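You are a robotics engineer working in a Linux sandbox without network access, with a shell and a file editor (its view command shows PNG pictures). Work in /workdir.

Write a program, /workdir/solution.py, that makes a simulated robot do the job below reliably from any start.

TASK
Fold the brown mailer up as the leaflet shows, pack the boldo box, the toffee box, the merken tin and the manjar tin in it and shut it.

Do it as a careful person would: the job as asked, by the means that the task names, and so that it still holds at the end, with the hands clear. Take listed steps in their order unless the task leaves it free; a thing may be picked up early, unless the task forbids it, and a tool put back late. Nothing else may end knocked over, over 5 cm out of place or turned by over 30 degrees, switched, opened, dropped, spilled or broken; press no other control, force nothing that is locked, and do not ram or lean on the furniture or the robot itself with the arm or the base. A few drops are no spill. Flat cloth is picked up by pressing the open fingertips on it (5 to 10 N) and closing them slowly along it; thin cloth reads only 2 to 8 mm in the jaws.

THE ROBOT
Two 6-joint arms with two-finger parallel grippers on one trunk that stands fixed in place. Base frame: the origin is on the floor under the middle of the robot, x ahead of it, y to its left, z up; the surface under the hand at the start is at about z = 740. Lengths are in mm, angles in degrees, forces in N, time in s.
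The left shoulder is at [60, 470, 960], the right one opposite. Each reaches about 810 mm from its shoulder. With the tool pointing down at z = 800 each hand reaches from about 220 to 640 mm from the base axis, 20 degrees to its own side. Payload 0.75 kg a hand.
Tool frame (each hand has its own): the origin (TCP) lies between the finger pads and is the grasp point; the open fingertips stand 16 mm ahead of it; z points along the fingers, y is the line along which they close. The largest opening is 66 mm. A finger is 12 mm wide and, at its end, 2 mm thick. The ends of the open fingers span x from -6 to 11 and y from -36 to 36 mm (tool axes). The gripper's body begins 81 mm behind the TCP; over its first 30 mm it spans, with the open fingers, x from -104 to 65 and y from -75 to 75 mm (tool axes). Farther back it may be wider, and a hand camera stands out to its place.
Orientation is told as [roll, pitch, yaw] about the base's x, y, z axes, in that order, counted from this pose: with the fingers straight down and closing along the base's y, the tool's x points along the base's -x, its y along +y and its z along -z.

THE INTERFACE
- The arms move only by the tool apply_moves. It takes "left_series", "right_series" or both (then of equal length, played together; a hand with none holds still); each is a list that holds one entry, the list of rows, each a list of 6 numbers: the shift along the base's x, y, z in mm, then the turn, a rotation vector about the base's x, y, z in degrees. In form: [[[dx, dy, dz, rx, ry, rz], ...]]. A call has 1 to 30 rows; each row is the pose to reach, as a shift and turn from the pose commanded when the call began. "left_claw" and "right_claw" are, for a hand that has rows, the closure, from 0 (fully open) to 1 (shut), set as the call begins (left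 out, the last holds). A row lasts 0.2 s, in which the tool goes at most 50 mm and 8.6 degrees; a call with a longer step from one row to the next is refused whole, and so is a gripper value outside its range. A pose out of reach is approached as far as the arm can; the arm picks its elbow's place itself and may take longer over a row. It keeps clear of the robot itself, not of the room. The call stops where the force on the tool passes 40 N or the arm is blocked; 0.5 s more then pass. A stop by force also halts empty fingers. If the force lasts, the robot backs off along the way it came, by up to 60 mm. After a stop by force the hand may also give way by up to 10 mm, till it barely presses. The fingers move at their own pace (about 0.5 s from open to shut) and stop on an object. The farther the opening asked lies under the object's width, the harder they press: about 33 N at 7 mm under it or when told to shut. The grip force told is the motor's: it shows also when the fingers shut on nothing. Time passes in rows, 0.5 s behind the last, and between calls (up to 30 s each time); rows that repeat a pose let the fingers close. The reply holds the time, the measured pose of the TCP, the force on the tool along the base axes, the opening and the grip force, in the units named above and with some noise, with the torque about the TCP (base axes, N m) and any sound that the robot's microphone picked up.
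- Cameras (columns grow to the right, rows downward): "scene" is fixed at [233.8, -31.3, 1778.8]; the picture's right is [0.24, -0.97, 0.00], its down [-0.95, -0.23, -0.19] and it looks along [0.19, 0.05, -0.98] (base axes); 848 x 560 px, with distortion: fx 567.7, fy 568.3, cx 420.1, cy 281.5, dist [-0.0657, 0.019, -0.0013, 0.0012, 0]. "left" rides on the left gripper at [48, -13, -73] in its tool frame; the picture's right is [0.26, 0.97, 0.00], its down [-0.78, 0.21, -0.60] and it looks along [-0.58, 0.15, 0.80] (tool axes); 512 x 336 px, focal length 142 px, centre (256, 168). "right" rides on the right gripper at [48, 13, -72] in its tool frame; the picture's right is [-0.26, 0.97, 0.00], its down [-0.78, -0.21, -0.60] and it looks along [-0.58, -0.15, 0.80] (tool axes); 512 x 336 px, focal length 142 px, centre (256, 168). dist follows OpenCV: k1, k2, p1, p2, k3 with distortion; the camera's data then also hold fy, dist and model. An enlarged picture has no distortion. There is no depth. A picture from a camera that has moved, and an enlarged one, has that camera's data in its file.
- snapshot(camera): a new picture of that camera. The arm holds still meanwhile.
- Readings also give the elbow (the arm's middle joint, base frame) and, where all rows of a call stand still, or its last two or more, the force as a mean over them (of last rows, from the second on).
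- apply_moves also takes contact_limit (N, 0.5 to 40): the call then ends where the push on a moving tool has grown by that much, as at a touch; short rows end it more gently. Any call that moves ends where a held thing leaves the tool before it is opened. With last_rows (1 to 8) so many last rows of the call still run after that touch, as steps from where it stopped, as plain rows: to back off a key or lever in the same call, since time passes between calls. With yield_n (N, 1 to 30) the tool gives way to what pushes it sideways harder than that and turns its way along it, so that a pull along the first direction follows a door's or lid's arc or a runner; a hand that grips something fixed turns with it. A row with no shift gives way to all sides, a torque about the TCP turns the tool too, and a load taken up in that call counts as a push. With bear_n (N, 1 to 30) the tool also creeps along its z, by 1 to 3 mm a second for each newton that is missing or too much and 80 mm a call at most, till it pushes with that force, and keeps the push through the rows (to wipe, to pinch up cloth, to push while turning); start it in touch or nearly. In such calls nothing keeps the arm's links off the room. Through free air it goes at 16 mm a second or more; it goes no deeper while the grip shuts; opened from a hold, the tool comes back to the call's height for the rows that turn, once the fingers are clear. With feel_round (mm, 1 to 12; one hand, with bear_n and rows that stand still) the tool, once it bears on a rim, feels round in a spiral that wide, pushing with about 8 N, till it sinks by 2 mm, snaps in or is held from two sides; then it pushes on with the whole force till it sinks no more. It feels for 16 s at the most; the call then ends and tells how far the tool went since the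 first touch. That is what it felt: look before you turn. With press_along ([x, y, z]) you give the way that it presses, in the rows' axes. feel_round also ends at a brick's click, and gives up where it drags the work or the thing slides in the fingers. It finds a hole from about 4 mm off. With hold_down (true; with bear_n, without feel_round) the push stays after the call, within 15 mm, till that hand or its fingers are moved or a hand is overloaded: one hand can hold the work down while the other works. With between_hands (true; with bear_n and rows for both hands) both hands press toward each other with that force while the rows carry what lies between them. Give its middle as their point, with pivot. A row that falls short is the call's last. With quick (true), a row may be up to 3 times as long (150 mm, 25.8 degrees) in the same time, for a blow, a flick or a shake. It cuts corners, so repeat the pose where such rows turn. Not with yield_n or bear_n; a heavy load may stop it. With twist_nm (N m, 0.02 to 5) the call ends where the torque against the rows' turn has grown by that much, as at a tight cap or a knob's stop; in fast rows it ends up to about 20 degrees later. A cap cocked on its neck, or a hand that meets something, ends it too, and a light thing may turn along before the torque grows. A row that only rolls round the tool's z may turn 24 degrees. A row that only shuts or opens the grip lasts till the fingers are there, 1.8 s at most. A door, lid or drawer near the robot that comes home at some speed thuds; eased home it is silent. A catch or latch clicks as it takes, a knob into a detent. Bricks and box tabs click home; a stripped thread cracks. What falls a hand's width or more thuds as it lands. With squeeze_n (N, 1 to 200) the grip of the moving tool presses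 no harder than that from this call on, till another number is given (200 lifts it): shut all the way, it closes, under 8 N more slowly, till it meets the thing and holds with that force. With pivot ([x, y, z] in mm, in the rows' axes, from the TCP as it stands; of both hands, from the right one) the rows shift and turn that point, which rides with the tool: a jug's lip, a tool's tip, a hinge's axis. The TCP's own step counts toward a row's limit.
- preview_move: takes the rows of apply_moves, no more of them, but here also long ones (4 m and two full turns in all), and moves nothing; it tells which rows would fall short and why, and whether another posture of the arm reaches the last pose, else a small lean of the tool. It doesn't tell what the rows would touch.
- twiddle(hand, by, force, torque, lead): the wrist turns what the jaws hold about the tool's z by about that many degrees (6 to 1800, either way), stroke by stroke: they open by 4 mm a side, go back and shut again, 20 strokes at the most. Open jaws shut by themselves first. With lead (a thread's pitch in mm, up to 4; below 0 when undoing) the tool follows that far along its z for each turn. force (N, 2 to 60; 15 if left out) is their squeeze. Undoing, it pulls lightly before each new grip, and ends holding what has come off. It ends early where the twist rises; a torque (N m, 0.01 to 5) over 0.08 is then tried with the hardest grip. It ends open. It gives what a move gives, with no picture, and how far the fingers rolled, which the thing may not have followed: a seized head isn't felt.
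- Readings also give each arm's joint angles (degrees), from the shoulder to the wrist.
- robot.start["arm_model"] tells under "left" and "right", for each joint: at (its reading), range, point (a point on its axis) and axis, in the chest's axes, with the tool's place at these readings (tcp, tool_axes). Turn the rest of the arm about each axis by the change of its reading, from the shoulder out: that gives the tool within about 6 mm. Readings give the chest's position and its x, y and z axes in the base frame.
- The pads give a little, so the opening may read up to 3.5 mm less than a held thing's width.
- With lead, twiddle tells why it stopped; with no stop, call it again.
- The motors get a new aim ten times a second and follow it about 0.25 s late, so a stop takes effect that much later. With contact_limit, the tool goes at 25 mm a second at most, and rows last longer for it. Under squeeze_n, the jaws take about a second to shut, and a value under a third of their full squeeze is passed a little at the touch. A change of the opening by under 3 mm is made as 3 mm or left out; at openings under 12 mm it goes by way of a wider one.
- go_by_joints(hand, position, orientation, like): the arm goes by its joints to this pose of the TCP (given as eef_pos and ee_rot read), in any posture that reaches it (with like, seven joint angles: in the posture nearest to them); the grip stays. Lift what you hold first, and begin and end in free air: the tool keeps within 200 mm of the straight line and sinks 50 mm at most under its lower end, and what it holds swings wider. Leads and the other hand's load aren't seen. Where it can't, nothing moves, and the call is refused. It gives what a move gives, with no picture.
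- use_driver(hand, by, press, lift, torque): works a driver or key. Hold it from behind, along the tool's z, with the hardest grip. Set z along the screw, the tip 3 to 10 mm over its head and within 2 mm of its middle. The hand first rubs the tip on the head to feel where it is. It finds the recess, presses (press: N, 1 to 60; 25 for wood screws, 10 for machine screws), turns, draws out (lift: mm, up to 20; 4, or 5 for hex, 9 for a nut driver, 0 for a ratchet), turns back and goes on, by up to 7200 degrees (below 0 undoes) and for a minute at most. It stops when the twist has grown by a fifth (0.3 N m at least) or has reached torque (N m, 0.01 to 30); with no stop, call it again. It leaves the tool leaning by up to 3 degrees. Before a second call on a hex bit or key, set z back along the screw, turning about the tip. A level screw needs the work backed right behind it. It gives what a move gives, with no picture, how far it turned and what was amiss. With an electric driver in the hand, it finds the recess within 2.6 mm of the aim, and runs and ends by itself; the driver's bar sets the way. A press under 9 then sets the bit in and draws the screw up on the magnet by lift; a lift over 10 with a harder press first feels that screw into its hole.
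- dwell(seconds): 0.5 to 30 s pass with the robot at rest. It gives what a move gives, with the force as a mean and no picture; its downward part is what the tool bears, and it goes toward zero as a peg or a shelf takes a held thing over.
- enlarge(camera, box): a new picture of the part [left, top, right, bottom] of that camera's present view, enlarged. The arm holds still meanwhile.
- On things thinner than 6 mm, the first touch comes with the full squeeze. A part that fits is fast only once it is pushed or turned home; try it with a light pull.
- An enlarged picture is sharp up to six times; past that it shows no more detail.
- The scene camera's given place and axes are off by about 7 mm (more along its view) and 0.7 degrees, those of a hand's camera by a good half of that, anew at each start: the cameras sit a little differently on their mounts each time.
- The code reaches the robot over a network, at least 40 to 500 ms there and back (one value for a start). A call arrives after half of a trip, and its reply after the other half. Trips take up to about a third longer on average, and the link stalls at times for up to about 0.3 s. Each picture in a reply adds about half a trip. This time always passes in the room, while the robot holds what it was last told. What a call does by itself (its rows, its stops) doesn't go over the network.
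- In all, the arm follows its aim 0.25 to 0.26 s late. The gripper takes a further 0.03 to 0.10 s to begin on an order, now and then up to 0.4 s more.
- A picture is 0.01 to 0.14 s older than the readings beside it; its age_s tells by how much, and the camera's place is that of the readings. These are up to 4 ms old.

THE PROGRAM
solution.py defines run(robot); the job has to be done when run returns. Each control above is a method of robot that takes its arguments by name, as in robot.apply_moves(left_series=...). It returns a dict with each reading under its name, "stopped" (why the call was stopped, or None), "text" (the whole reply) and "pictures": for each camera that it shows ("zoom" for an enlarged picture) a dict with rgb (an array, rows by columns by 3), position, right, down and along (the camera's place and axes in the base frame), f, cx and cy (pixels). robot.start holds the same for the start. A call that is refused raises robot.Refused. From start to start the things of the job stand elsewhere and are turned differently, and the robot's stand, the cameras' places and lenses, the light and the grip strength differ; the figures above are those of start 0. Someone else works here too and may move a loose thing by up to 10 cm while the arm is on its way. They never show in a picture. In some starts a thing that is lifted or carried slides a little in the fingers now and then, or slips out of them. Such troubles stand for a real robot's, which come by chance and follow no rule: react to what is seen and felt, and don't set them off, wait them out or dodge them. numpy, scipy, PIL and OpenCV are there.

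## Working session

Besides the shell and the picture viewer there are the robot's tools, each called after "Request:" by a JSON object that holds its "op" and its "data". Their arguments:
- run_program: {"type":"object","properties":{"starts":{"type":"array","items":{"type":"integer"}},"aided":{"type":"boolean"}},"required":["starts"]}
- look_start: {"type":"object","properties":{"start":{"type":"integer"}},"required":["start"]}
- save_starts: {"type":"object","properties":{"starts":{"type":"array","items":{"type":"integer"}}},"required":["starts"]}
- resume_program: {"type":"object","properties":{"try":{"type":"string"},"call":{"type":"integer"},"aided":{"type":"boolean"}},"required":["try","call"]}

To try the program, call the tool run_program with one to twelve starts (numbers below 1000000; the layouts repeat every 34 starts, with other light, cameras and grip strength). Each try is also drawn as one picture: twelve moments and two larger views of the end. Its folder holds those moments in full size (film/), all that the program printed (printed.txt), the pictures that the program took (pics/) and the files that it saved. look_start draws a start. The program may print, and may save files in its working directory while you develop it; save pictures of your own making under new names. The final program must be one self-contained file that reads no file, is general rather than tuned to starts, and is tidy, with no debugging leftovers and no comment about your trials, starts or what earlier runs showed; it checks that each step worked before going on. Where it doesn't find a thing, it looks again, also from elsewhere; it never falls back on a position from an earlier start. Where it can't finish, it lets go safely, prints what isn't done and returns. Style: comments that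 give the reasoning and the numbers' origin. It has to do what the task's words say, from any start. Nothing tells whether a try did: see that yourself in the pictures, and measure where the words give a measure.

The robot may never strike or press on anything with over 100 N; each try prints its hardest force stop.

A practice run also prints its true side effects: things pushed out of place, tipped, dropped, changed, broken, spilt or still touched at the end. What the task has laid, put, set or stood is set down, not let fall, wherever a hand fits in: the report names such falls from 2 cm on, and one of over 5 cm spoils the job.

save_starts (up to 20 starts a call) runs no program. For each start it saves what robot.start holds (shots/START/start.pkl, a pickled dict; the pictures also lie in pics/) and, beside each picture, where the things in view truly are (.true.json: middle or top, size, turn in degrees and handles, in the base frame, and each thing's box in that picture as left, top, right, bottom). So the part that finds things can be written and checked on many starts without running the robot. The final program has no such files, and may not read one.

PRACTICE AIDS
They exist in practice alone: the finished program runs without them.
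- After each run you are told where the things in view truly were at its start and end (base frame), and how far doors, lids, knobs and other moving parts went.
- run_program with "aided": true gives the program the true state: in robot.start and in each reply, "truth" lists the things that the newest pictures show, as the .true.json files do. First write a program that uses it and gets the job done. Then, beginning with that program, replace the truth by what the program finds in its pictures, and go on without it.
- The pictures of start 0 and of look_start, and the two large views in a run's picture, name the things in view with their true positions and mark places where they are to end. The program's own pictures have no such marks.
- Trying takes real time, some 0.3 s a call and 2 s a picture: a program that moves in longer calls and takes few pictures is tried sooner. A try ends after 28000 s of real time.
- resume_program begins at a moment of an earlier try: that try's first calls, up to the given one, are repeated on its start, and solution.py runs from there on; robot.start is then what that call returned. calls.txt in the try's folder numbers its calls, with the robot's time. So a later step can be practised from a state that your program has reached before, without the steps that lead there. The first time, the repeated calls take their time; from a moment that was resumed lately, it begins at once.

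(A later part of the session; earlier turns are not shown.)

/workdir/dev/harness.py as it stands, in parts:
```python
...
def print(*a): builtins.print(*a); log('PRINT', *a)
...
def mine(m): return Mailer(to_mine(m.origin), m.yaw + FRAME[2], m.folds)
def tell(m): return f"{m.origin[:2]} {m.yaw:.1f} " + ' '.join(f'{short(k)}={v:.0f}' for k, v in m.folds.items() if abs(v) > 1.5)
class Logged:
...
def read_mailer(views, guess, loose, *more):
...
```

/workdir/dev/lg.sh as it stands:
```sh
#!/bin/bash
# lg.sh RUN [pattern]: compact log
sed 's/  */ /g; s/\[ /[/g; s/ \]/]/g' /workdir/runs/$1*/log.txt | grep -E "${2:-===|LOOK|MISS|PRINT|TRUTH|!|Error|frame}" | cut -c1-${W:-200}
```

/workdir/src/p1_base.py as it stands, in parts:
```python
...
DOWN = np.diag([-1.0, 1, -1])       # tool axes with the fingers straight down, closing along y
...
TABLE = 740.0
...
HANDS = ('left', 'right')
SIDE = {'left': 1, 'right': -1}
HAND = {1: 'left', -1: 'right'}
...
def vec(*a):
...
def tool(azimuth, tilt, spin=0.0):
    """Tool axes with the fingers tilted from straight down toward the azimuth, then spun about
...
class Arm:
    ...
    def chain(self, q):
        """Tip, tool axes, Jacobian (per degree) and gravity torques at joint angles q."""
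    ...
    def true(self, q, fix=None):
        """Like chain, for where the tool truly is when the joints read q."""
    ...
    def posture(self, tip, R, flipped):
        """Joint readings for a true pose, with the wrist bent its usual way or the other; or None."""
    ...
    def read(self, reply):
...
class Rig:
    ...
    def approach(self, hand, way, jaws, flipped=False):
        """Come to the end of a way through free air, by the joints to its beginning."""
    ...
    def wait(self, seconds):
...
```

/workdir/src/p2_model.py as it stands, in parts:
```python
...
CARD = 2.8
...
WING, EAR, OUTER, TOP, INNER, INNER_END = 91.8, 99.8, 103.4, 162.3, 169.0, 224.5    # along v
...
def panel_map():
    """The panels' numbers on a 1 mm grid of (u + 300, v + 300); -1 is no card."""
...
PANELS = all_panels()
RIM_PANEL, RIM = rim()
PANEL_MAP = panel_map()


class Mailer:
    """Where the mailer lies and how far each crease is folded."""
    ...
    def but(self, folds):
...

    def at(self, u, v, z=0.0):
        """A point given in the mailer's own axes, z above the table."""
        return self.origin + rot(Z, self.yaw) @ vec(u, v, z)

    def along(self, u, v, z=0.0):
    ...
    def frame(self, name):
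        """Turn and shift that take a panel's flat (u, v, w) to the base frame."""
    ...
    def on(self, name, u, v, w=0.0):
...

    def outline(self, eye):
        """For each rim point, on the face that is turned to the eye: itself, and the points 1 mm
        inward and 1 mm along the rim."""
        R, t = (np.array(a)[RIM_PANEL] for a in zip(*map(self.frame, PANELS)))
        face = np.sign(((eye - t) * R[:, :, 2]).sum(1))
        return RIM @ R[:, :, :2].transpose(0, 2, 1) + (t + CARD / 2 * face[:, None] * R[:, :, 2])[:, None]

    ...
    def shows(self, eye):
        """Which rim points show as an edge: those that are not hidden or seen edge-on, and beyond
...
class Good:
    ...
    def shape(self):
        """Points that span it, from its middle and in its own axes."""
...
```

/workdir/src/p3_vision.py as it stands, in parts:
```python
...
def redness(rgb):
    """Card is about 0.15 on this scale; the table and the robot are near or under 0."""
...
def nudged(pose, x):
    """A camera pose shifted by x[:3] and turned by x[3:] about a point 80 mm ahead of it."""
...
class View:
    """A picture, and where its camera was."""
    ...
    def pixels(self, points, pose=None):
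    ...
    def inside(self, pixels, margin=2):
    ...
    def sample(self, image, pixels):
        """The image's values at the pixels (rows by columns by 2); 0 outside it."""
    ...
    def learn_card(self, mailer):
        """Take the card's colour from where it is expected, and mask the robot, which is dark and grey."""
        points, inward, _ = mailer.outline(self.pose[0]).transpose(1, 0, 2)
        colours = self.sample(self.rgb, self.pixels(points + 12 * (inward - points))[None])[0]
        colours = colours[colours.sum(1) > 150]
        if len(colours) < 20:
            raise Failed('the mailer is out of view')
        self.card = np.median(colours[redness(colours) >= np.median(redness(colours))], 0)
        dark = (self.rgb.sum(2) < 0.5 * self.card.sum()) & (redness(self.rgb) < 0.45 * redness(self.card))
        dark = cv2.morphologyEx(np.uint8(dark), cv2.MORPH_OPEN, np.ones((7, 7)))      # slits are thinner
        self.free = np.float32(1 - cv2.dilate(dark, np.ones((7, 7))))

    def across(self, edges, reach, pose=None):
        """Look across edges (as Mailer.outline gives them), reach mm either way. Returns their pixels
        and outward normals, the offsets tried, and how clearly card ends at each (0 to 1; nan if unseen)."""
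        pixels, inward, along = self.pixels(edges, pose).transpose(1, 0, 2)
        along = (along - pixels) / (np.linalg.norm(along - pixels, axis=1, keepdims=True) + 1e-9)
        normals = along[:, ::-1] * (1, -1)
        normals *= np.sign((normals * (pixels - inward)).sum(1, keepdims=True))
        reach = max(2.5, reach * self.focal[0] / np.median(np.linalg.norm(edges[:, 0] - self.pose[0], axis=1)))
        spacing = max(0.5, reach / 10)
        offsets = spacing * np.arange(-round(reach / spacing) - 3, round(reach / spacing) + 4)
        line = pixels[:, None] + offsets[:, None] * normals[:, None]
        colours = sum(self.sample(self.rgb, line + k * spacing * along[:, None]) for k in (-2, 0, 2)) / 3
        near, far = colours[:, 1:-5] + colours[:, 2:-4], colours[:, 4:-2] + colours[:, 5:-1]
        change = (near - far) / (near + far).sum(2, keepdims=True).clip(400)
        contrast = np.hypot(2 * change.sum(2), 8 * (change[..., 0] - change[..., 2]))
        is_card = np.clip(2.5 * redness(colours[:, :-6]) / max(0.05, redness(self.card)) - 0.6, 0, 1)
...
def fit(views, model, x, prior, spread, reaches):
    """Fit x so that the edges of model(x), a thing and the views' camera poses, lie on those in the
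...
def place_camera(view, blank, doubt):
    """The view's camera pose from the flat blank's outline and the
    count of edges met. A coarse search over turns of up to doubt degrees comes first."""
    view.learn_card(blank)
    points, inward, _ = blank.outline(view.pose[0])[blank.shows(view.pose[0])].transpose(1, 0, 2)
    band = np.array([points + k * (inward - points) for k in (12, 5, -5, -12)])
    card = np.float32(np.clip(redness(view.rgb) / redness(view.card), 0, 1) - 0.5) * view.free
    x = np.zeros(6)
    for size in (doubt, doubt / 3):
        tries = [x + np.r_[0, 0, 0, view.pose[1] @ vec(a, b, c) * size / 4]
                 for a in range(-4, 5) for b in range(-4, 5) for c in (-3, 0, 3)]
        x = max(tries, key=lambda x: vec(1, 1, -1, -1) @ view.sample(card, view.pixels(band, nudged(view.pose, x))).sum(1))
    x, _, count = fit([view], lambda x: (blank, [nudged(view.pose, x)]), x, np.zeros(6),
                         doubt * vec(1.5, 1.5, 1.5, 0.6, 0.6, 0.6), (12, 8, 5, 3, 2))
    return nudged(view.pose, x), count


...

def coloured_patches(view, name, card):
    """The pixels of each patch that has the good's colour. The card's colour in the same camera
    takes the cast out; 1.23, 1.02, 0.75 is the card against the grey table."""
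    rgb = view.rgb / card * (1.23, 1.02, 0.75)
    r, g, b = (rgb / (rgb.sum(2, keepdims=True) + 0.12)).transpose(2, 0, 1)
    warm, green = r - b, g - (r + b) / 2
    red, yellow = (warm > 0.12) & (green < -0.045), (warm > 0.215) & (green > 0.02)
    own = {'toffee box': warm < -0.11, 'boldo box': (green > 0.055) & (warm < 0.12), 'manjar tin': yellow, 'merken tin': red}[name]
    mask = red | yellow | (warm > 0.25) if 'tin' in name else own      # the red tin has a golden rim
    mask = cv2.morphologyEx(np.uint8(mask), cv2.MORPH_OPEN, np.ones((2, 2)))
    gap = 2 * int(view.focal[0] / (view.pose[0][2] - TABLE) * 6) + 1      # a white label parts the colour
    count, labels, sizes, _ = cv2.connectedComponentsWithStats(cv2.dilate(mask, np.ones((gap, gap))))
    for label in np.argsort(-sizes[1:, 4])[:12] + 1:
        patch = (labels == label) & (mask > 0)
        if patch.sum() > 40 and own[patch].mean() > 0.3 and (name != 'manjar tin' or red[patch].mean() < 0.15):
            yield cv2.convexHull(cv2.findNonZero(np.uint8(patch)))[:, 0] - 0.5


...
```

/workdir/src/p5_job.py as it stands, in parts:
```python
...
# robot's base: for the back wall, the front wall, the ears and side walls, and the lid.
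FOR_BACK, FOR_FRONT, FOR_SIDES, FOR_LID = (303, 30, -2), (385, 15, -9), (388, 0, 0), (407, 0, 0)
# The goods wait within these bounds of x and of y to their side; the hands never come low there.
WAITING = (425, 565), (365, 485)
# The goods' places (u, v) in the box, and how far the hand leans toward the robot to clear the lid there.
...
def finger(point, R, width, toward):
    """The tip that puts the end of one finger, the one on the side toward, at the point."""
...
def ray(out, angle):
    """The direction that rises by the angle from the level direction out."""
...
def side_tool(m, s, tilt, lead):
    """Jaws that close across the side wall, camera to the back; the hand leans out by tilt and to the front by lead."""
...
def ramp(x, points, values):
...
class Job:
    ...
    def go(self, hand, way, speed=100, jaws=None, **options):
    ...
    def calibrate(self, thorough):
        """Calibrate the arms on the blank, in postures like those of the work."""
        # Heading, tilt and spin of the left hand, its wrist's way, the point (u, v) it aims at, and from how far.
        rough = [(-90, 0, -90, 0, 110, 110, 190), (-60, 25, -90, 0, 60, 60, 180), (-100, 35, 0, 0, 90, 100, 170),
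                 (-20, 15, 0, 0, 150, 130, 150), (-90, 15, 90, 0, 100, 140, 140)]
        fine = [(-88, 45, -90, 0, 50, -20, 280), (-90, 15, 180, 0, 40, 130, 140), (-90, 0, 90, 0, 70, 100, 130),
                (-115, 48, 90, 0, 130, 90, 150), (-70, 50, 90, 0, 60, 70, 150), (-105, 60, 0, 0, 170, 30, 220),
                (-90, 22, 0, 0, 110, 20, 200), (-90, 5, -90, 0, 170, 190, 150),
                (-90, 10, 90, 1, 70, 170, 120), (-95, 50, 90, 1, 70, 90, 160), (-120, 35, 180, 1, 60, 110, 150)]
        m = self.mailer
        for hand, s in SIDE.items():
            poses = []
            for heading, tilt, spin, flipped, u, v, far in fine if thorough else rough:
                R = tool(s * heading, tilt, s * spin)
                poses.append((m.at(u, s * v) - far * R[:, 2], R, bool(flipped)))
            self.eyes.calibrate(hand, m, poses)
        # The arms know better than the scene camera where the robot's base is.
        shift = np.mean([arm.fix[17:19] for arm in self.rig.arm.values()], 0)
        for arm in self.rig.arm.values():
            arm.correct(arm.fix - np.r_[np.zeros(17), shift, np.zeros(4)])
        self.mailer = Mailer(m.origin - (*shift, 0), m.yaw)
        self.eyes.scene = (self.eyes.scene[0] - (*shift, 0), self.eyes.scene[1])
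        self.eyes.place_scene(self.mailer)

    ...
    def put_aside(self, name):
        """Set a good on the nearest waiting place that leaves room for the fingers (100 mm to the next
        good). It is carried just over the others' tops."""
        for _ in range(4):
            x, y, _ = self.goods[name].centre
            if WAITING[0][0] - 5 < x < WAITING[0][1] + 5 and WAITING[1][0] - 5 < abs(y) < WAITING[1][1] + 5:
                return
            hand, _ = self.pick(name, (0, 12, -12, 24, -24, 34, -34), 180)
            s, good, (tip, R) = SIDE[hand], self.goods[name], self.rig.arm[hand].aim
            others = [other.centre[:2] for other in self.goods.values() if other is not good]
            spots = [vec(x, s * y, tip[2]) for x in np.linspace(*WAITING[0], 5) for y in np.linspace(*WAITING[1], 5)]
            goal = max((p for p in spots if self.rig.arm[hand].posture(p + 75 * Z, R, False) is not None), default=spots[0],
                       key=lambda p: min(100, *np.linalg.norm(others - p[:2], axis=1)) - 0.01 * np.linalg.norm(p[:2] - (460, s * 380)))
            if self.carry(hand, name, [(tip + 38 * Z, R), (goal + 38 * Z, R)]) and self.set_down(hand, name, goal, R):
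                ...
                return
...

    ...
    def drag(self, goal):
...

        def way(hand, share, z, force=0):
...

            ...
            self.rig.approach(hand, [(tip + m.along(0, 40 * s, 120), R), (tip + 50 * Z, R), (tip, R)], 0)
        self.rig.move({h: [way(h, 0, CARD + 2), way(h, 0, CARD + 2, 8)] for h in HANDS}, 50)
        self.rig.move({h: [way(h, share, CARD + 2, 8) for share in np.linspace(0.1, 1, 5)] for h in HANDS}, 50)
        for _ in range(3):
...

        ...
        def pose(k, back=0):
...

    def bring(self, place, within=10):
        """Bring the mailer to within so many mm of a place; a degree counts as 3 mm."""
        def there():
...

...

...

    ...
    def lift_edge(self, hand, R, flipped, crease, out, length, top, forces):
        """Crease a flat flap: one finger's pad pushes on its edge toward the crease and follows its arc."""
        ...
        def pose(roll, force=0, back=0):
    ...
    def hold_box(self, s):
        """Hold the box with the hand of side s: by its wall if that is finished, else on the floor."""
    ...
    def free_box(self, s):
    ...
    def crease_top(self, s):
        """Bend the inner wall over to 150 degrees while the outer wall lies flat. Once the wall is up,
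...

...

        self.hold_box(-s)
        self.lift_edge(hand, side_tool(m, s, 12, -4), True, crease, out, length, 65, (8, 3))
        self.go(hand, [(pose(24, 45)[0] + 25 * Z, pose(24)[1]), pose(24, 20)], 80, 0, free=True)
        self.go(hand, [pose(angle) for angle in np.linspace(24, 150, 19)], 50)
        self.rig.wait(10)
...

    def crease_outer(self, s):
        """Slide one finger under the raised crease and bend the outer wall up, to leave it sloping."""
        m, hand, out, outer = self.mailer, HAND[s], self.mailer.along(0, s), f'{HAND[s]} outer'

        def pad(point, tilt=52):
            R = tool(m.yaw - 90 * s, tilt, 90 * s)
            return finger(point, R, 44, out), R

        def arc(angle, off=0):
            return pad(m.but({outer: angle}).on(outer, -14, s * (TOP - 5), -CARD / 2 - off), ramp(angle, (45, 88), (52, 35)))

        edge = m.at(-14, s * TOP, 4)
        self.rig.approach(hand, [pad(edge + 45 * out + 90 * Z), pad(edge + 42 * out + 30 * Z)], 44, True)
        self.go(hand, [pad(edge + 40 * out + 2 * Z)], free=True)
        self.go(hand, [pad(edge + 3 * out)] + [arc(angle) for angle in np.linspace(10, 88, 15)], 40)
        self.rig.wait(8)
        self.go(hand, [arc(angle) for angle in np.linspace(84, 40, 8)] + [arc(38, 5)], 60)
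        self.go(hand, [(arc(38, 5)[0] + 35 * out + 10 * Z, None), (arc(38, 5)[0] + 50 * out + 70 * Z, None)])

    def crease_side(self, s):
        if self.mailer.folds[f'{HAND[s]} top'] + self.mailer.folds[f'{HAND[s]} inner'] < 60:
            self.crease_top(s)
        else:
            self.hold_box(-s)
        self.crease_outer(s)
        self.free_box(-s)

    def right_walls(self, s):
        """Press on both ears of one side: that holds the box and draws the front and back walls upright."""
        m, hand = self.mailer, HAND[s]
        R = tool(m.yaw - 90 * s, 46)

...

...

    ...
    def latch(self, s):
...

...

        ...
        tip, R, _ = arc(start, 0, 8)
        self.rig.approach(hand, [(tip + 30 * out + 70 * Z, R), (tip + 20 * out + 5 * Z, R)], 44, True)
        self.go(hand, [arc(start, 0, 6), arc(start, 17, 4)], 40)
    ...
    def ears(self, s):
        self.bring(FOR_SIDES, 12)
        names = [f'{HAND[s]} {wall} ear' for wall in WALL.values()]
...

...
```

```bash
cd /workdir; dev/lg.sh 089_start0 "crease_outer|latch|hold_wall|right_walls|LOOK" | awk -F'[][]' '$2>=480 && $2<=664' | cut -c1-130
```

```text
[480] crease_outer:1285 l [-14.5 87.9 67.6] e [-0.5 -0.7 -0.3] F [-9 7 2] w44 
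[482] crease_outer:1287 l [-16.8 135.8 46.9] e [-2.8 -0.5 0.1] F [2 -1 5] w44 
[483] crease_outer:1288 l [-16.5 185.9 115.9] e [-2.5 -0.4 -0.9] F [8 -4 -8] w44 
[491] LOOK true tilt 0 [387.3 0.] -0.5 f=78 b=75 Lfear=71 Lbear=82 Ltop=63 Lin=-2 Rfear=77 Rbear=82
[498] crease_outer:1283 l [-14.7 190.8 51.6] e [-0.7 0.1 0.3] F [-8 4 6] w44 
[499] crease_outer:1284 l [-15.3 188.4 24.] e [-1.3 -0.4 0.7] F [-6 3 7] w44 
[500] crease_outer:1285 l [-3.1 89.5 77.4] e [10.9 0.7 9.6] F [-8 11 15] w45 
[503] crease_outer:1287 l [-5.5 137.4 53.1] e [8.5 1.1 6.2] F [2 2 6] w44 
[504] crease_outer:1288 l [-10.7 183.4 122.2] e [3.3 -2.9 5.3] F [10 -4 -7] w44 
[512] LOOK true tilt 0 [391.1 -2.] -2.0 f=75 b=74 Lfear=78 Lbear=82 Lout=35 Ltop=64 Lin=-6 Rfear=77 Rbear=82
[515] right_walls:1309 r [-0.7 -96. 72.6] e [-0.8 -0.7 -0.9] F [2 1 4] w66 
[516] right_walls:1310 r [-3.7 -93.2 60.9] e [-3.8 2.3 -0.6] F [-3 -1 14] w65 
[517] right_walls:1313 r [-3.5 -92.8 59.5] e [-3.4 2.6 0.6] F [-4 -2 19] w59 
[518] right_walls:1313 r [-2.8 -93.6 56.3] e [-2.6 1.8 0.9] F [-6 -4 20] w46 
[519] right_walls:1313 r [-2.2 -93.8 52.7] e [-1.9 1.5 1.4] F [-8 -7 21] w34 
[522] latch:1344 l [-33.5 162.8 49.9] e [1.5 -0.8 0.1] F [-9 5 6] w44 
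[523] latch:1345 l [-34.3 127.6 39.5] e [0.7 0.3 1.1] F [-9 6 9] w44 
[524] latch:1346 l [-35.6 87.3 56.9] e [-0.6 -0.2 0.] F [-9 9 4] w44 
[525] latch:1347 l [-35.8 81.5 45.5] e [-0.9 -2.5 2.1] F [-10 12 4] w44 
[526] latch:1347 l [-36.3 82.6 43.9] e [-1.4 -1.4 0.5] F [-3 0 4] w44 
[527] latch:1347 l [-36.3 83.4 43.4] e [-1.3 -0.6 -0.] F [-3 2 4] w44 
[528] latch:1348 l [-35.1 83.6 28.2] e [-0.1 -1.5 0.9] F [-10 11 5] w40 
[529] latch:1349 l [-34. 87.2 15.1] e [1. -0.6 1.1] F [-5 6 5] w35 
[530] latch:1350 l [-34.4 89.2 15.2] e [0.4 -3.6 1.1] F [13 -17 0] w26 
[531] latch:1351 l [-34.7 97.2 18.4] e [0.2 -3.1 4.2] F [8 -10 -2] w8 
[532] latch:1354 l [-34.6 97.3 18.] e [0.3 -3. 3.8] F [4 -6 18] w8 
[533] latch:1354 l [-34.6 97.2 17.6] e [0.3 -3.1 3.4] F [3 -4 21] w8 
[534] latch:1354 l [-34.5 97.3 17.2] e [0.4 -3. 3.] F [0 -3 26] w8 
[535] latch:1355 l [-34.1 96.8 15.9] e [0.3 -0.6 -1.3] F [2 -3 -7] w24 
[536] latch:1356 l [-55.2 117.7 115.] e [-1.1 1. -0.9] F [13 -11 -4] w24 
[537] latch:1361 r [1. -180.8 112.8] e [1.9 1.1 0.5] F [11 6 -7] w35 
[544] LOOK true tilt 0 [392.7 -2.2] -1.4 f=88 b=91 Lfear=89 Lbear=90 Lout=90 Ltop=81 Lin=98 Rfear=77 Rbear=82
[547] hold_wall:1048 l [-22.1 101. 73.6] e [-2.1 1.1 -1.4] F [1 -2 5] w30 
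[548] hold_wall:1049 l [-19.2 101.3 34.] e [0.8 1.3 -1.] F [2 -2 4] w30 
[549] hold_wall:1050 l [-19.6 99.2 36.1] e [0.3 -0.8 1.1] F [0 2 -6] w8 
[550] hold_wall:1051 l [-21.2 100. 33.8] e [-1.2 0. -1.2] F [3 -3 8] w8 
[564] crease_outer:1283 r [-12.3 -189.6 50.3] e [1.7 1.1 -1.1] F [-7 -3 5] w44 
[565] crease_outer:1284 r [-14.6 -188.7 24.7] e [-0.6 0.1 1.4] F [-7 -4 6] w44 
[566] crease_outer:1285 r [-14.7 -91. 65.8] e [-0.8 -2.4 -2.1] F [-7 -8 3] w44 
[568] crease_outer:1287 r [-15.7 -136.9 45.6] e [-1.7 -0.5 -1.3] F [2 2 2] w44 
[569] crease_outer:1288 r [-16.7 -186.3 116.] e [-2.7 0.1 -0.9] F [10 4 -8] w44 
[579] LOOK true tilt 0 [392.6 -1.5] -0.8 f=88 b=90 Lfear=89 Lbear=90 Lout=90 Ltop=82 Lin=97 Rfear=77 Rbear=82 Rtop=80 Rin=5
[582] hold_wall:1048 l [-20.1 98.8 78.2] e [-0.1 -1.2 3.2] F [2 -1 5] w30 
[583] hold_wall:1049 l [-19. 100.9 34.5] e [1. 0.9 -0.5] F [2 -2 5] w30 
[584] hold_wall:1050 l [-19.6 101. 34.2] e [0.4 1. -0.8] F [10 -12 0] w8 
[585] hold_wall:1051 l [-19.7 100.9 33.8] e [0.3 0.9 -1.2] F [2 -2 13] w8 
[588] crease_outer:1283 r [-14.3 -190.7 50.4] e [-0.3 0. -1.] F [-8 -3 6] w44 
[589] crease_outer:1284 r [-13.8 -188.9 23.4] e [0.2 -0.1 0.] F [-6 -5 5] w44 
[590] crease_outer:1285 r [-15. -89.4 67.2] e [-1. -0.7 -0.6] F [-8 -7 3] w44 
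[592] crease_outer:1287 r [-13.4 -138.2 47.1] e [0.6 -1.9 0.2] F [1 -2 7] w44 
[593] crease_outer:1288 r [-15.5 -186.4 115.1] e [-1.5 -0.1 -1.8] F [9 4 -7] w44 
[603] LOOK true tilt 0 [392.1 -1.2] -1.0 f=88 b=90 Lfear=90 Lbear=90 Lout=90 Ltop=83 Lin=96 Rfear=77 Rbear=82 Rtop=62 Rin=2
[606] hold_wall:1048 l [-21.9 99.4 73.8] e [-1.9 -0.6 -1.2] F [1 -2 4] w30 
[607] hold_wall:1049 l [-18.6 100.6 34.9] e [1.4 0.5 -0.1] F [1 -2 4] w30 
[608] hold_wall:1050 l [-19.3 101.3 34.5] e [0.7 1.3 -0.5] F [-3 5 4] w8 
[609] hold_wall:1051 l [-19.4 101.3 34.3] e [0.6 1.3 -0.7] F [1 0 10] w8 
[612] crease_outer:1283 r [-14.4 -191.5 51.8] e [-0.5 -0.8 0.5] F [-7 -3 5] w44 
[613] crease_outer:1284 r [-14.1 -187.8 24.2] e [-0.1 1. 0.9] F [-7 -4 6] w44 
[614] crease_outer:1285 r [-4.3 -94.8 74.2] e [9.6 -6.3 6.4] F [-9 -14 16] w45 
[617] crease_outer:1287 r [-12.4 -133.4 53.5] e [1.6 2.9 6.6] F [2 2 5] w44 
[618] crease_outer:1288 r [-13.4 -184.5 121.6] e [0.6 1.7 4.7] F [9 4 -7] w44 
[628] LOOK true tilt 0 [395.3 -4.4] -1.0 f=87 b=89 Lfear=90 Lbear=90 Lout=90 Ltop=86 Lin=94 Rfear=77 Rbear=82 Rout=26 Rtop=62 Rin=
[631] hold_wall:1048 l [-20.8 99.4 75.2] e [-0.9 -0.6 0.2] F [1 -1 4] w30 
[632] hold_wall:1049 l [-18.4 99.1 34.1] e [1.6 -0.9 -0.9] F [2 -3 4] w30 
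[633] hold_wall:1050 l [-20.1 100.9 33.9] e [-0.1 0.9 -1.1] F [10 -13 0] w8 
[634] hold_wall:1051 l [-20.3 101.1 33.7] e [-0.3 1.1 -1.3] F [1 -2 10] w8 
[637] latch:1344 r [-35.5 -160.3 48.1] e [-0.3 6.7 7.2] F [-8 -1 15] w46 
[638] latch:1345 r [-35.1 -131. 35.8] e [-0.1 -1.1 3.7] F [-11 -8 24] w46 
[639] latch:1346 r [-31.3 -96.1 49.7] e [3.5 -8.6 -7.2] F [-8 -10 6] w44 
[640] latch:1346 r [-38.1 -83.8 54.9] e [-3. 3.8 -2.] F [2 -3 -4] w44 
[641] latch:1346 r [-39.4 -84.4 54.2] e [-4.3 3.2 -2.7] F [4 1 3] w44 
[642] latch:1346 r [-39.8 -87.3 51.5] e [-4.8 0.3 -5.4] F [1 1 4] w44 
[643] latch:1347 r [-39.2 -84.8 37.7] e [-4.2 -0.7 -5.7] F [-9 -10 3] w44 
[644] latch:1348 r [-36.6 -90.8 21.9] e [-1.7 -5.6 -5.4] F [-11 -10 6] w40 
[645] latch:1349 r [-35.9 -90.5 13.2] e [-1. -2.7 -0.8] F [-11 -10 10] w34 
[646] latch:1350 r [-36.1 -94.3 12.9] e [-1.1 -1.5 -1.2] F [12 16 -2] w24 
[647] latch:1351 r [-38.2 -96.7 15.8] e [-3.2 3.6 1.6] F [7 12 1] w2 
[648] latch:1354 r [-37.7 -96.9 14.8] e [-2.6 3.5 0.6] F [-2 2 22] w2 
[649] latch:1354 r [-37.3 -97. 13.9] e [-2.2 3.4 -0.3] F [0 3 23] w2 
[650] latch:1354 r [-37. -97.3 13.] e [-1.9 3. -1.2] F [-6 -2 29] w2 
[651] latch:1354 r [-36.8 -97.3 12.6] e [-1.7 3. -1.7] F [3 7 30] w2 
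[652] latch:1355 r [-38.2 -101.1 10.2] e [-1.5 -3.7 -2.4] F [-1 0 -4] w18 
[653] latch:1356 r [-71.4 -115.1 93.9] e [-13.1 6.2 -16.2] F [14 25 -17] w19 
[663] LOOK true tilt 0 [378.9 -25.5] -10.1 f=91 b=89 Lfear=90 Lbear=90 Lout=89 Ltop=94 Lin=86 Rfear=97 Rbear=97 Rout=5 Rtop=113 Ri
```

```bash
cd /workdir; python3 - <<'EOF'
j=open('src/p5_job.py').read()
a=j.index('    def crease_outer'); b=j.index('    def right_walls')
j=j[:a]+'''    def crease_outer(self, s):
        """One finger slides along the table into the notch of the folded crease and bends the outer wall
        up, to leave it sloping. The other finger meanwhile leans the inner wall out of the way."""
        m, hand, out, outer = self.mailer, HAND[s], self.mailer.along(0, s), f'{HAND[s]} outer'

        def pad(point, push=0 * Z, tilt=52):
            R = tool(m.yaw - 90 * s, tilt, 90 * s)
            return finger(point, R, 44, out), R, push

        def arc(angle, off=0):
            point = m.but({outer: angle}).on(outer, -14, s * (TOP - ramp(angle, (5, 25), (0, 6))), -CARD / 2 - off)
            return pad(point, -ramp(angle, (15, 30), (6, 0)) * ray(out, angle), ramp(angle, (45, 88), (52, 35)))

        edge = m.at(-14, s * TOP, 1.6)
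        self.rig.approach(hand, [pad(edge + 65 * out + 90 * Z), pad(edge + 62 * out + 30 * Z)], 44, True)
        self.go(hand, [pad(edge + 60 * out + 8 * Z), pad(edge + 25 * out + 6 * Z)], free=True)
        self.go(hand, [pad(edge + 12 * out, -4 * Z), pad(edge, -5 * Z - 6 * out)], 40, hold=2)
        self.go(hand, [arc(angle) for angle in np.linspace(3, 30, 10)], 40)
        self.go(hand, [arc(angle) for angle in np.linspace(36, 88, 10)], 40)
        self.rig.wait(8)
        self.go(hand, [arc(angle) for angle in np.linspace(84, 40, 8)] + [arc(38, 5)], 60)
        self.go(hand, [(arc(38, 5)[0] + 35 * out + 5 * Z, None), (arc(38, 5)[0] + 55 * out + 70 * Z, None)])

    def crease_side(self, s):
        self.hold_box(-s)
        if self.mailer.folds[f'{HAND[s]} top'] + self.mailer.folds[f'{HAND[s]} inner'] < 72:
            self.crease_top(s)
        self.crease_outer(s)
        self.free_box(-s)

'''+j[b:]
j=j.replace('''        self.hold_box(-s)
        self.lift_edge(hand, side_tool(m, s, 12, -4), True, crease, out, length, 65, (8, 3))
        self.go(hand, [(pose(24, 45)[0] + 25 * Z, pose(24)[1]), pose(24, 20)], 80, 0, free=True)
''','''        way = [(pose(24, 45)[0] + 25 * Z, pose(24)[1]), pose(24, 20)]
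        if m.folds[f'{hand} top'] + m.folds[f'{hand} inner'] < 20:
            self.lift_edge(hand, side_tool(m, s, 12, -4), True, crease, out, length, 65, (8, 3))
        else:
            self.rig.approach(hand, [(way[0][0] + 70 * Z, way[0][1])], 0, True)
        self.go(hand, way, 80, 0, free=True)
''')
j=j.replace("[(tip + 30 * out + 70 * Z, R), (tip + 20 * out + 5 * Z, R)], 44, True)","[(tip + 50 * out + 70 * Z, R), (tip + 42 * out + 8 * Z, R), (tip + 20 * out + 5 * Z, R)], 44, True)")
j=j.replace("WAITING = (425, 565), (365, 485)","WAITING = (450, 570), (365, 485)").replace("(460, s * 380)","(470, s * 380)")
j=j.replace("way(h, 0, CARD + 2, 8)] for h in HANDS}, 50)","way(h, 0, CARD + 2, 14)] for h in HANDS}, 50)").replace("CARD + 2, 8) for share","CARD + 2, 14) for share")
j=j.replace("(303, 30, -2), (385","(308, 30, -2), (385").replace("def bring(self, place, within=10)","def bring(self, place, within=13)").replace("self.bring(FOR_SIDES, 12)","self.bring(FOR_SIDES, 10)")
j=j.replace('''        # The arms know better than the scene camera where the robot's base is.
        shift = np.mean([arm.fix[17:19] for arm in self.rig.arm.values()], 0)
''','''        # Reach and the base's place go by the arms' readings, so the frame is shifted to agree with those.
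        middle = {arm: arm.posture(vec(350, 100 * SIDE[hand], 780), DOWN, False) for hand, arm in self.rig.arm.items()}
        shift = np.mean([arm.true(q)[0] - arm.chain(q)[0] for arm, q in middle.items()], 0)[:2]
''')
open('src/p5_job.py','w').write(j)
EOF
cd dev; python3 mk.py && timeout 300 python3 dry.py 4; python3 mk.py SNAP="('crease_outer','latch','shut','bend_tuck')"
```

```text
The mailer is folded, packed and shut.
4 {'swing': 254, 'snapshot': 37, 'enlarge': 80, 'move': 297, 'dwell': 17} rows 1892
   raise_wall/tilt_wall:1155 l {'base': -3, 'rail/table': 4}
   end_wall/raise_wall:1187 l {'base': -3, 'rail/table': -2}
   end_wall/raise_wall:1189 l {'base': -3, 'rail/table': 3}
   end_wall/raise_wall:1179 l {'base': 0}
   push_ear/sweep:1198 r {'base': -7}
   push_ear/sweep:1199 r {'base': -11}
   bend_tuck:1397 l {'base': -12}
```

```bash
cd /workdir/dev; cat > lk.py <<'EOF'
import pickle, glob, sys, time, numpy as np
exec(''.join(open(f).read() for f in sorted(glob.glob('/workdir/src/p*.py'))))
np.set_printoptions(precision=1, suppress=True, linewidth=200)
def load(f):
    d=pickle.load(open(f,'rb')); d['views']=[View(dict(p,rgb=cv2.imdecode(b,1)),pose) for p,b,pose in d['views']]
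    for k in ('guess','true'):
        if 'look' in f and d[k]: d[k]=Mailer(*d[k])
    return d
def draw(v,ms,size=(640,420),poses=None):
    im=np.ascontiguousarray(np.uint8(v.rgb.clip(0,255)))
    for k,(m,c) in enumerate(ms):
        pose=poses[k] if poses and poses[k] else v.pose
        P=v.pixels(m.outline(pose[0])[m.shows(pose[0]),0],pose)
        for p in P: cv2.circle(im,tuple(np.int32(p*8)),12,c,-1,cv2.LINE_AA,3)
    k=min(size[0]/im.shape[1],size[1]/im.shape[0]); im=cv2.resize(im,None,fx=k,fy=k,interpolation=cv2.INTER_AREA); out=np.zeros((size[1],size[0],3),'u1'); out[:im.shape[0],:im.shape[1]]=im
    return out
if __name__=='__main__':
    rows=[]
    for c in sys.argv[2:]:
        d=load(glob.glob(f'/workdir/runs/{sys.argv[1]}*/look_{int(c):04d}.pkl')[0]); rows.append(np.hstack([draw(v,[(d['true'] or d['guess'],(0,255,0))]) for v in d['views']]))
    cv2.imwrite('/workdir/tmp/v.png',np.vstack(rows)[...,::-1])
EOF
timeout 100 python3 lk.py 089_start0 275 460 628
```

```text
(no output)
```

View /workdir/tmp/v.png

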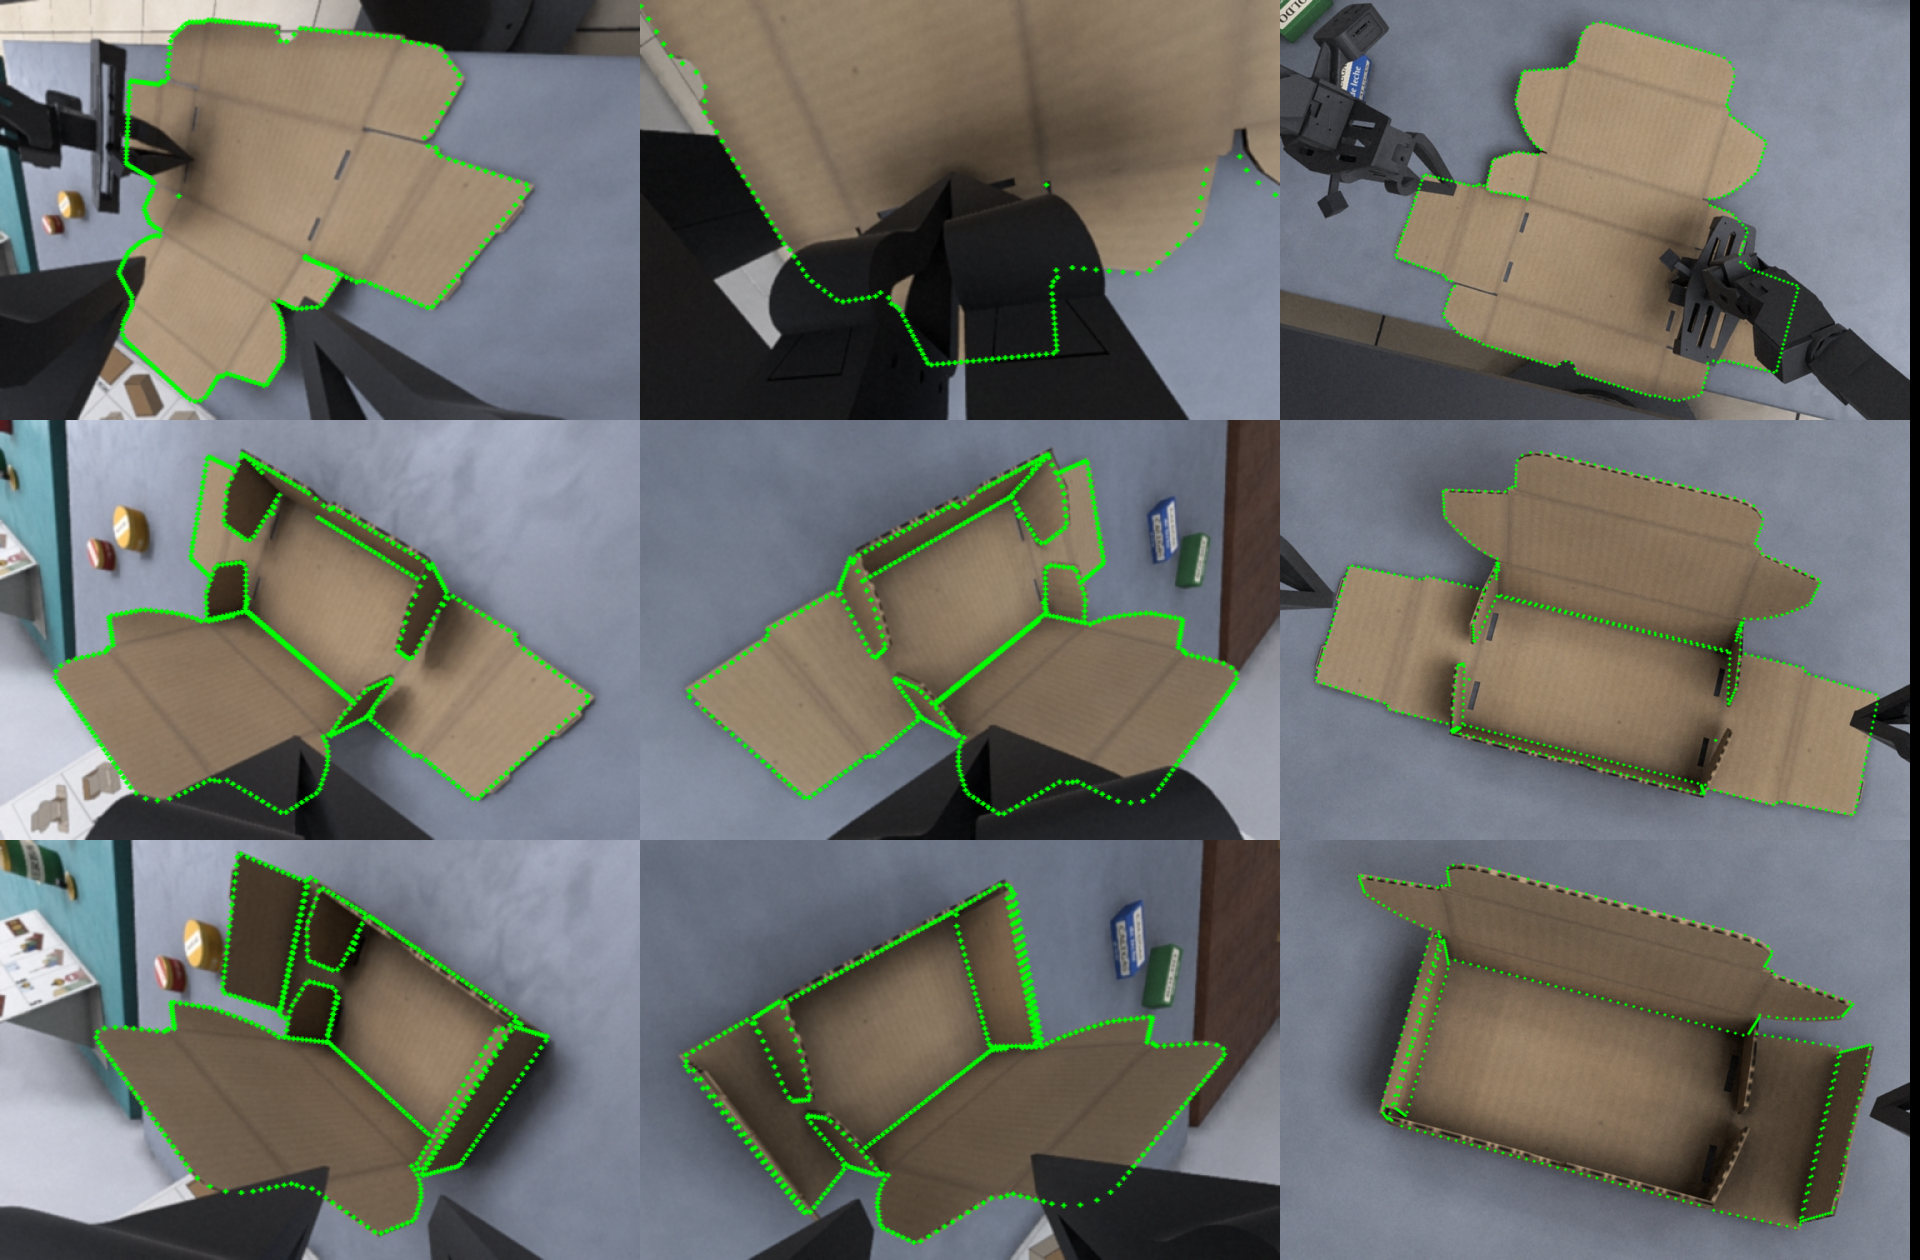

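```bash
cd /workdir; python3 - <<'EOF'
p=open('src/p3_vision.py').read()
p=p.replace('''        self.free = np.float32(1 - cv2.dilate(dark, np.ones((7, 7))))
''','''        self.free = np.float32(1 - cv2.dilate(dark, np.ones((7, 7))))
        self.cardness = np.float32(np.clip(redness(self.rgb) / redness(self.card), 0, 1) - 0.5) * self.free
        self.coarse = cv2.resize(self.cardness, None, fx=0.25, fy=0.25, interpolation=cv2.INTER_AREA)

    def covered(self, mailer):
        """How much card, less how much of other things, the mailer's silhouette covers (mm2)."""
        mask = np.zeros(self.coarse.shape, np.uint8)
        for corners in np.split(self.pixels(mailer.corners()), CORNER_SPLITS):
            cv2.fillPoly(mask, [np.int32(2 * corners.clip(-5000, 5000) - 3)], 1, shift=3)
        return 2 * self.coarse[mask > 0].sum() * (4 * np.linalg.norm(vec(380, 0, TABLE) - self.pose[0]) / self.focal[0]) ** 2

    def edged(self, mailer):
        """For each rim point that should show, how clearly an edge lies there (0 to 1)."""
        edges = mailer.outline(self.pose[0])[mailer.shows(self.pose[0])]
        clear = self.across(edges, 1.5)[3]
        return clear.max(1)[~np.isnan(clear).any(1) & self.inside(self.pixels(edges[:, 0]), 6)]
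''')
p=p.replace('''    card = np.float32(np.clip(redness(view.rgb) / redness(view.card), 0, 1) - 0.5) * view.free
''','').replace("view.sample(card, view.pixels(band","view.sample(view.cardness, view.pixels(band")
p=p.replace('''def coloured_patches(''','''def read_mailer(views, before, expected):
    """The mailer in the views, and the share of its rim that is found there. The search begins both
    from how it was before and from the folds that are expected now. Silhouettes place it roughly,
    edges decide between folds that cover the same, and a fit of all the edges finishes."""
    def covered(m):
        return sum(view.covered(m) for view in views)

    def clearest(tries):
        areas = np.array([covered(m) for m in tries])
        close = [(area / 60 + sum((view.edged(m) - 0.3).sum() for view in views), k)
                 for k, (m, area) in enumerate(zip(tries, areas)) if area > areas.max() - 900]
        return tries[max(close)[1]]

    def slid(m, steps):
        for step in steps:
            best = max((m.moved(*shift) for shift in np.r_[np.zeros((1, 3)), np.eye(3), -np.eye(3)] * step * (1, 1, 0.4)), key=covered)
            m = best
        return m

    def searched(m):
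        m = slid(m, (24, 24, 12, 12, 12, 6, 6, 6, 3, 3, 3))
        for name in expected:
            if 'inner' not in name:     # the strip over the inner wall is too narrow to tell its two creases apart
                m = max((m.but({name: angle}) for angle in (m.folds[name], *range(0, 150, 5))), key=lambda k: covered(k) - 3 * abs(k.folds[name] - m.folds[name]))
        return slid(m, (6, 3, 3, 1.5, 1.5, 1.5))

    for view in views:
        view.learn_card(before)
    m = clearest([searched(m) for m in [before.but(expected)] + [before] * bool(expected)])
    for name in expected:
        if 'inner' not in name:
            m = clearest([m.but({name: angle}) for angle in (m.folds[name], *range(0, 150, 4))])

    def model(x):
        return Mailer((*x[:2], TABLE), x[2], dict(zip(m.folds, x[3:]))), [nudged(view.pose, d) for view, d in zip(views, x[3 + len(m.folds):].reshape(-1, 6))]

    # The calibrated cameras are good to about 0.7 mm and 0.1 degrees.
    x = np.r_[m.origin[:2], m.yaw, list(m.folds.values()), np.zeros(6 * len(views))]
    spread = np.r_[5, 5, 2, [1 if 'inner' in name else 5 if name in expected else 3 for name in m.folds], ([0.7] * 3 + [0.1] * 3) * len(views)]
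    m, poses = model(fit(views, model, x, x, spread, (6, 4, 2.5, 2))[0])
    for view, pose in zip(views, poses):
        view.pose = pose
    return m, np.mean(np.concatenate([view.edged(m) for view in views]) > 0.25)


def coloured_patches(''')
open('src/p3_vision.py','w').write(p)
p=open('src/p2_model.py').read()
p=p.replace('''PANEL_MAP = panel_map()
''','''PANEL_MAP = panel_map()
CORNER_SPLITS = np.cumsum([len(panel[3]) for panel in PANELS.values()])[:-1]
''')
p=p.replace('''    def at(self, u, v, z=0.0):''','''    def moved(self, x, y, turn):
        return Mailer(self.origin + (x, y, 0), self.yaw + turn, self.folds)

    def at(self, u, v, z=0.0):''')
p=p.replace('''    def outline(self, eye):''','''    def corners(self):
        return np.vstack([panel[3] @ self.frame(name)[0].T[:2] + self.frame(name)[1] for name, panel in PANELS.items()])

    def outline(self, eye):''')
open('src/p2_model.py','w').write(p)
EOF
cd dev; cat > rd.py <<'EOF'
"""rd.py RUNGLOB [calls...]: read_mailer on recorded looks"""
exec(open('/workdir/dev/lk.py').read().split("if __name__")[0])
from multiprocessing import Pool
def short(k):
    for a, b in {'left': 'L', 'right': 'R', 'front': 'f', 'back': 'b', 'outer': 'out', 'inner': 'in', ' ': ''}.items(): k = k.replace(a, b)
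    return k
def one(a):
    f,prev=a; d=load(f); t=time.time(); true=d['true']
    if 'before' in d: before,exp=Mailer(*d['before']),d['expected']
    else:
        exp={k:d['guess'].folds[k] for k in d['loose']}; before=d['guess'].but({k:load(prev)['true'].folds[k] for k in exp} if prev else {})
    views=[v for v in d['views'] if v.pose[0][2]>880]
    m,share=read_mailer(views,before,exp)
    if true is None: return f'{f[14:-4]} share {share:.2f} {m.origin[:2]} {m.yaw:.1f} '+' '.join(f'{short(k)}={v:.0f}' for k,v in m.folds.items() if abs(v)>2),None
    def F(m): return {k:v+m.folds[k.replace('top','inner')] if 'top' in k else v for k,v in m.folds.items() if 'inner' not in k}
    off={k:v-F(true)[k] for k,v in F(m).items()}
    if len(sys.argv)>2: cv2.imwrite(f'/workdir/tmp/rd_{f[-8:-4]}.png',np.hstack([draw(v,[(true,(255,0,0)),(m,(0,255,0))]) for v in views]+[np.zeros((420,640,3),'u1')]*(3-len(views)))[...,::-1])
    return f"{f[14:-4].replace('/look','')} {time.time()-t:.1f}s share {share:.2f} {(m.origin-true.origin)[:2]} {m.yaw-true.yaw:.1f} "+' '.join(f"{short(k)}{v:+.0f}({F(true)[k]:.0f}{'' if k in d['fresh'] else '?'})" for k,v in off.items() if abs(v)>float(os.environ.get('TOL',2.5))),np.r_[(m.origin-true.origin)[:2],m.yaw-true.yaw]
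import os
if __name__=='__main__':
    jobs=[]
    for r in sorted(glob.glob(f'/workdir/runs/{sys.argv[1]}*')):
        fs=sorted(glob.glob(r+'/look_*.pkl')); jobs+=[(f,p) for f,p in zip(fs,[None]+fs) if len(sys.argv)<3 or str(int(f[-8:-4])) in sys.argv[2:]]
    cv2.setNumThreads(1); E=[]
    with Pool(2) as P:
        for line,e in P.imap(one,jobs):
            E+=[e]*(e is not None)
            if not os.environ.get('Q') or e is None or '(' in line or np.abs(e).max()>2: print(line,flush=True)
    if E: print('rms',np.sqrt(np.mean(np.square(E),0)),'mean',np.mean(E,0),len(E))
    if len(sys.argv)>2: cv2.imwrite('/workdir/tmp/v.png',np.vstack([cv2.imread(f'/workdir/tmp/rd_{f[-8:-4]}.png') for f,_ in jobs]))
EOF
export OMP_NUM_THREADS=1 OPENBLAS_NUM_THREADS=1; time timeout 500 python3 rd.py 089
```

```text
089_start0_0092 0.7s share 0.99 [-1.  -0.3] -0.0 
089_start0_0108 0.7s share 1.00 [-0.8 -0.5] -0.1 
089_start0_0126 0.5s share 0.99 [-0.8 -0.2] -0.1 
089_start0_0142 0.5s share 1.00 [-0.8 -0.3] -0.1 
089_start0_0234 0.6s share 1.00 [-0.8 -0.2] 0.0 
089_start0_0254 1.2s share 1.00 [-0.7 -0. ] -0.0 
089_start0_0275 0.8s share 0.98 [-0.3  1.3] -0.0 
089_start0_0296 1.4s share 0.97 [-0.3  0. ] -0.0 
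089_start0_0315 0.7s share 0.85 [-2.  -0.7] -0.0 lid+3(0) tuck+3(0) Rtop+5(-6?)
089_start0_0332 0.8s share 0.94 [-1.5  0.2] -0.0 Rtop-3(-0)
089_start0_0352 1.3s share 0.93 [-1.3  0.4] 0.1 
089_start0_0373 0.8s share 0.92 [-0.9  0.7] 0.0 Lfear+3(19?)
089_start0_0393 1.8s share 0.95 [-1.2  0.1] 0.1 
089_start0_0410 0.6s share 0.93 [-1.   0.3] 0.1 Ltop-4(2?)
089_start0_0435 2.9s share 0.95 [-1.  -0.2] 0.1 lid+3(-1?) Lwing+3(0)
089_start0_0460 2.6s share 0.96 [-1.1  0.5] -0.0 Ltop-5(6?)
089_start0_0491 1.2s share 0.93 [-0.8  0.7] 0.1 Lfear+8(71)
089_start0_0512 1.4s share 0.96 [-1.5  0.6] -0.0 Lfear-9(78) Lbear-3(82)
089_start0_0544 2.5s share 0.93 [-0.8  1. ] 0.2 Lfear-14(89) Lbear-7(90?)
089_start0_0579 1.2s share 0.94 [-1.5  0. ] 0.1 Rbear+3(82)
089_start0_0603 1.4s share 0.94 [-1.1  0. ] 0.0 Lfear+5(90)
089_start0_0628 1.5s share 0.95 [-1.   0.5] 0.0 Rbear+3(82?)
089_start0_0663 2.0s share 0.92 [-0.7  0.8] 0.0 Lfear+4(90?) Rfear-22(97) Rbear-10(97) Rtop+11(182)
089_start0_0684 1.8s share 0.94 [-0.7  1.2] 0.0 Lfear+4(90?) Rtop-12(181)
089_start0_0705 2.0s share 0.95 [-0.1  0.9] 0.1 Lfear+3(90?) Rout-3(5) Rtop-11(181)
089_start23_0108 0.7s share 1.00 [-0.4 -0.1] -0.0 
089_start23_0128 0.8s share 0.99 [-0.1  0.2] 0.0 
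089_start23_0145 0.7s share 0.99 [0.1 0.3] -0.0 
089_start23_0165 0.7s share 0.99 [0.2 0.1] 0.0 
rms [1.  0.5 0.1] mean [-0.8  0.3  0. ] 29
real	0m19.701s
user	0m36.559s
sys	0m0.500s
```

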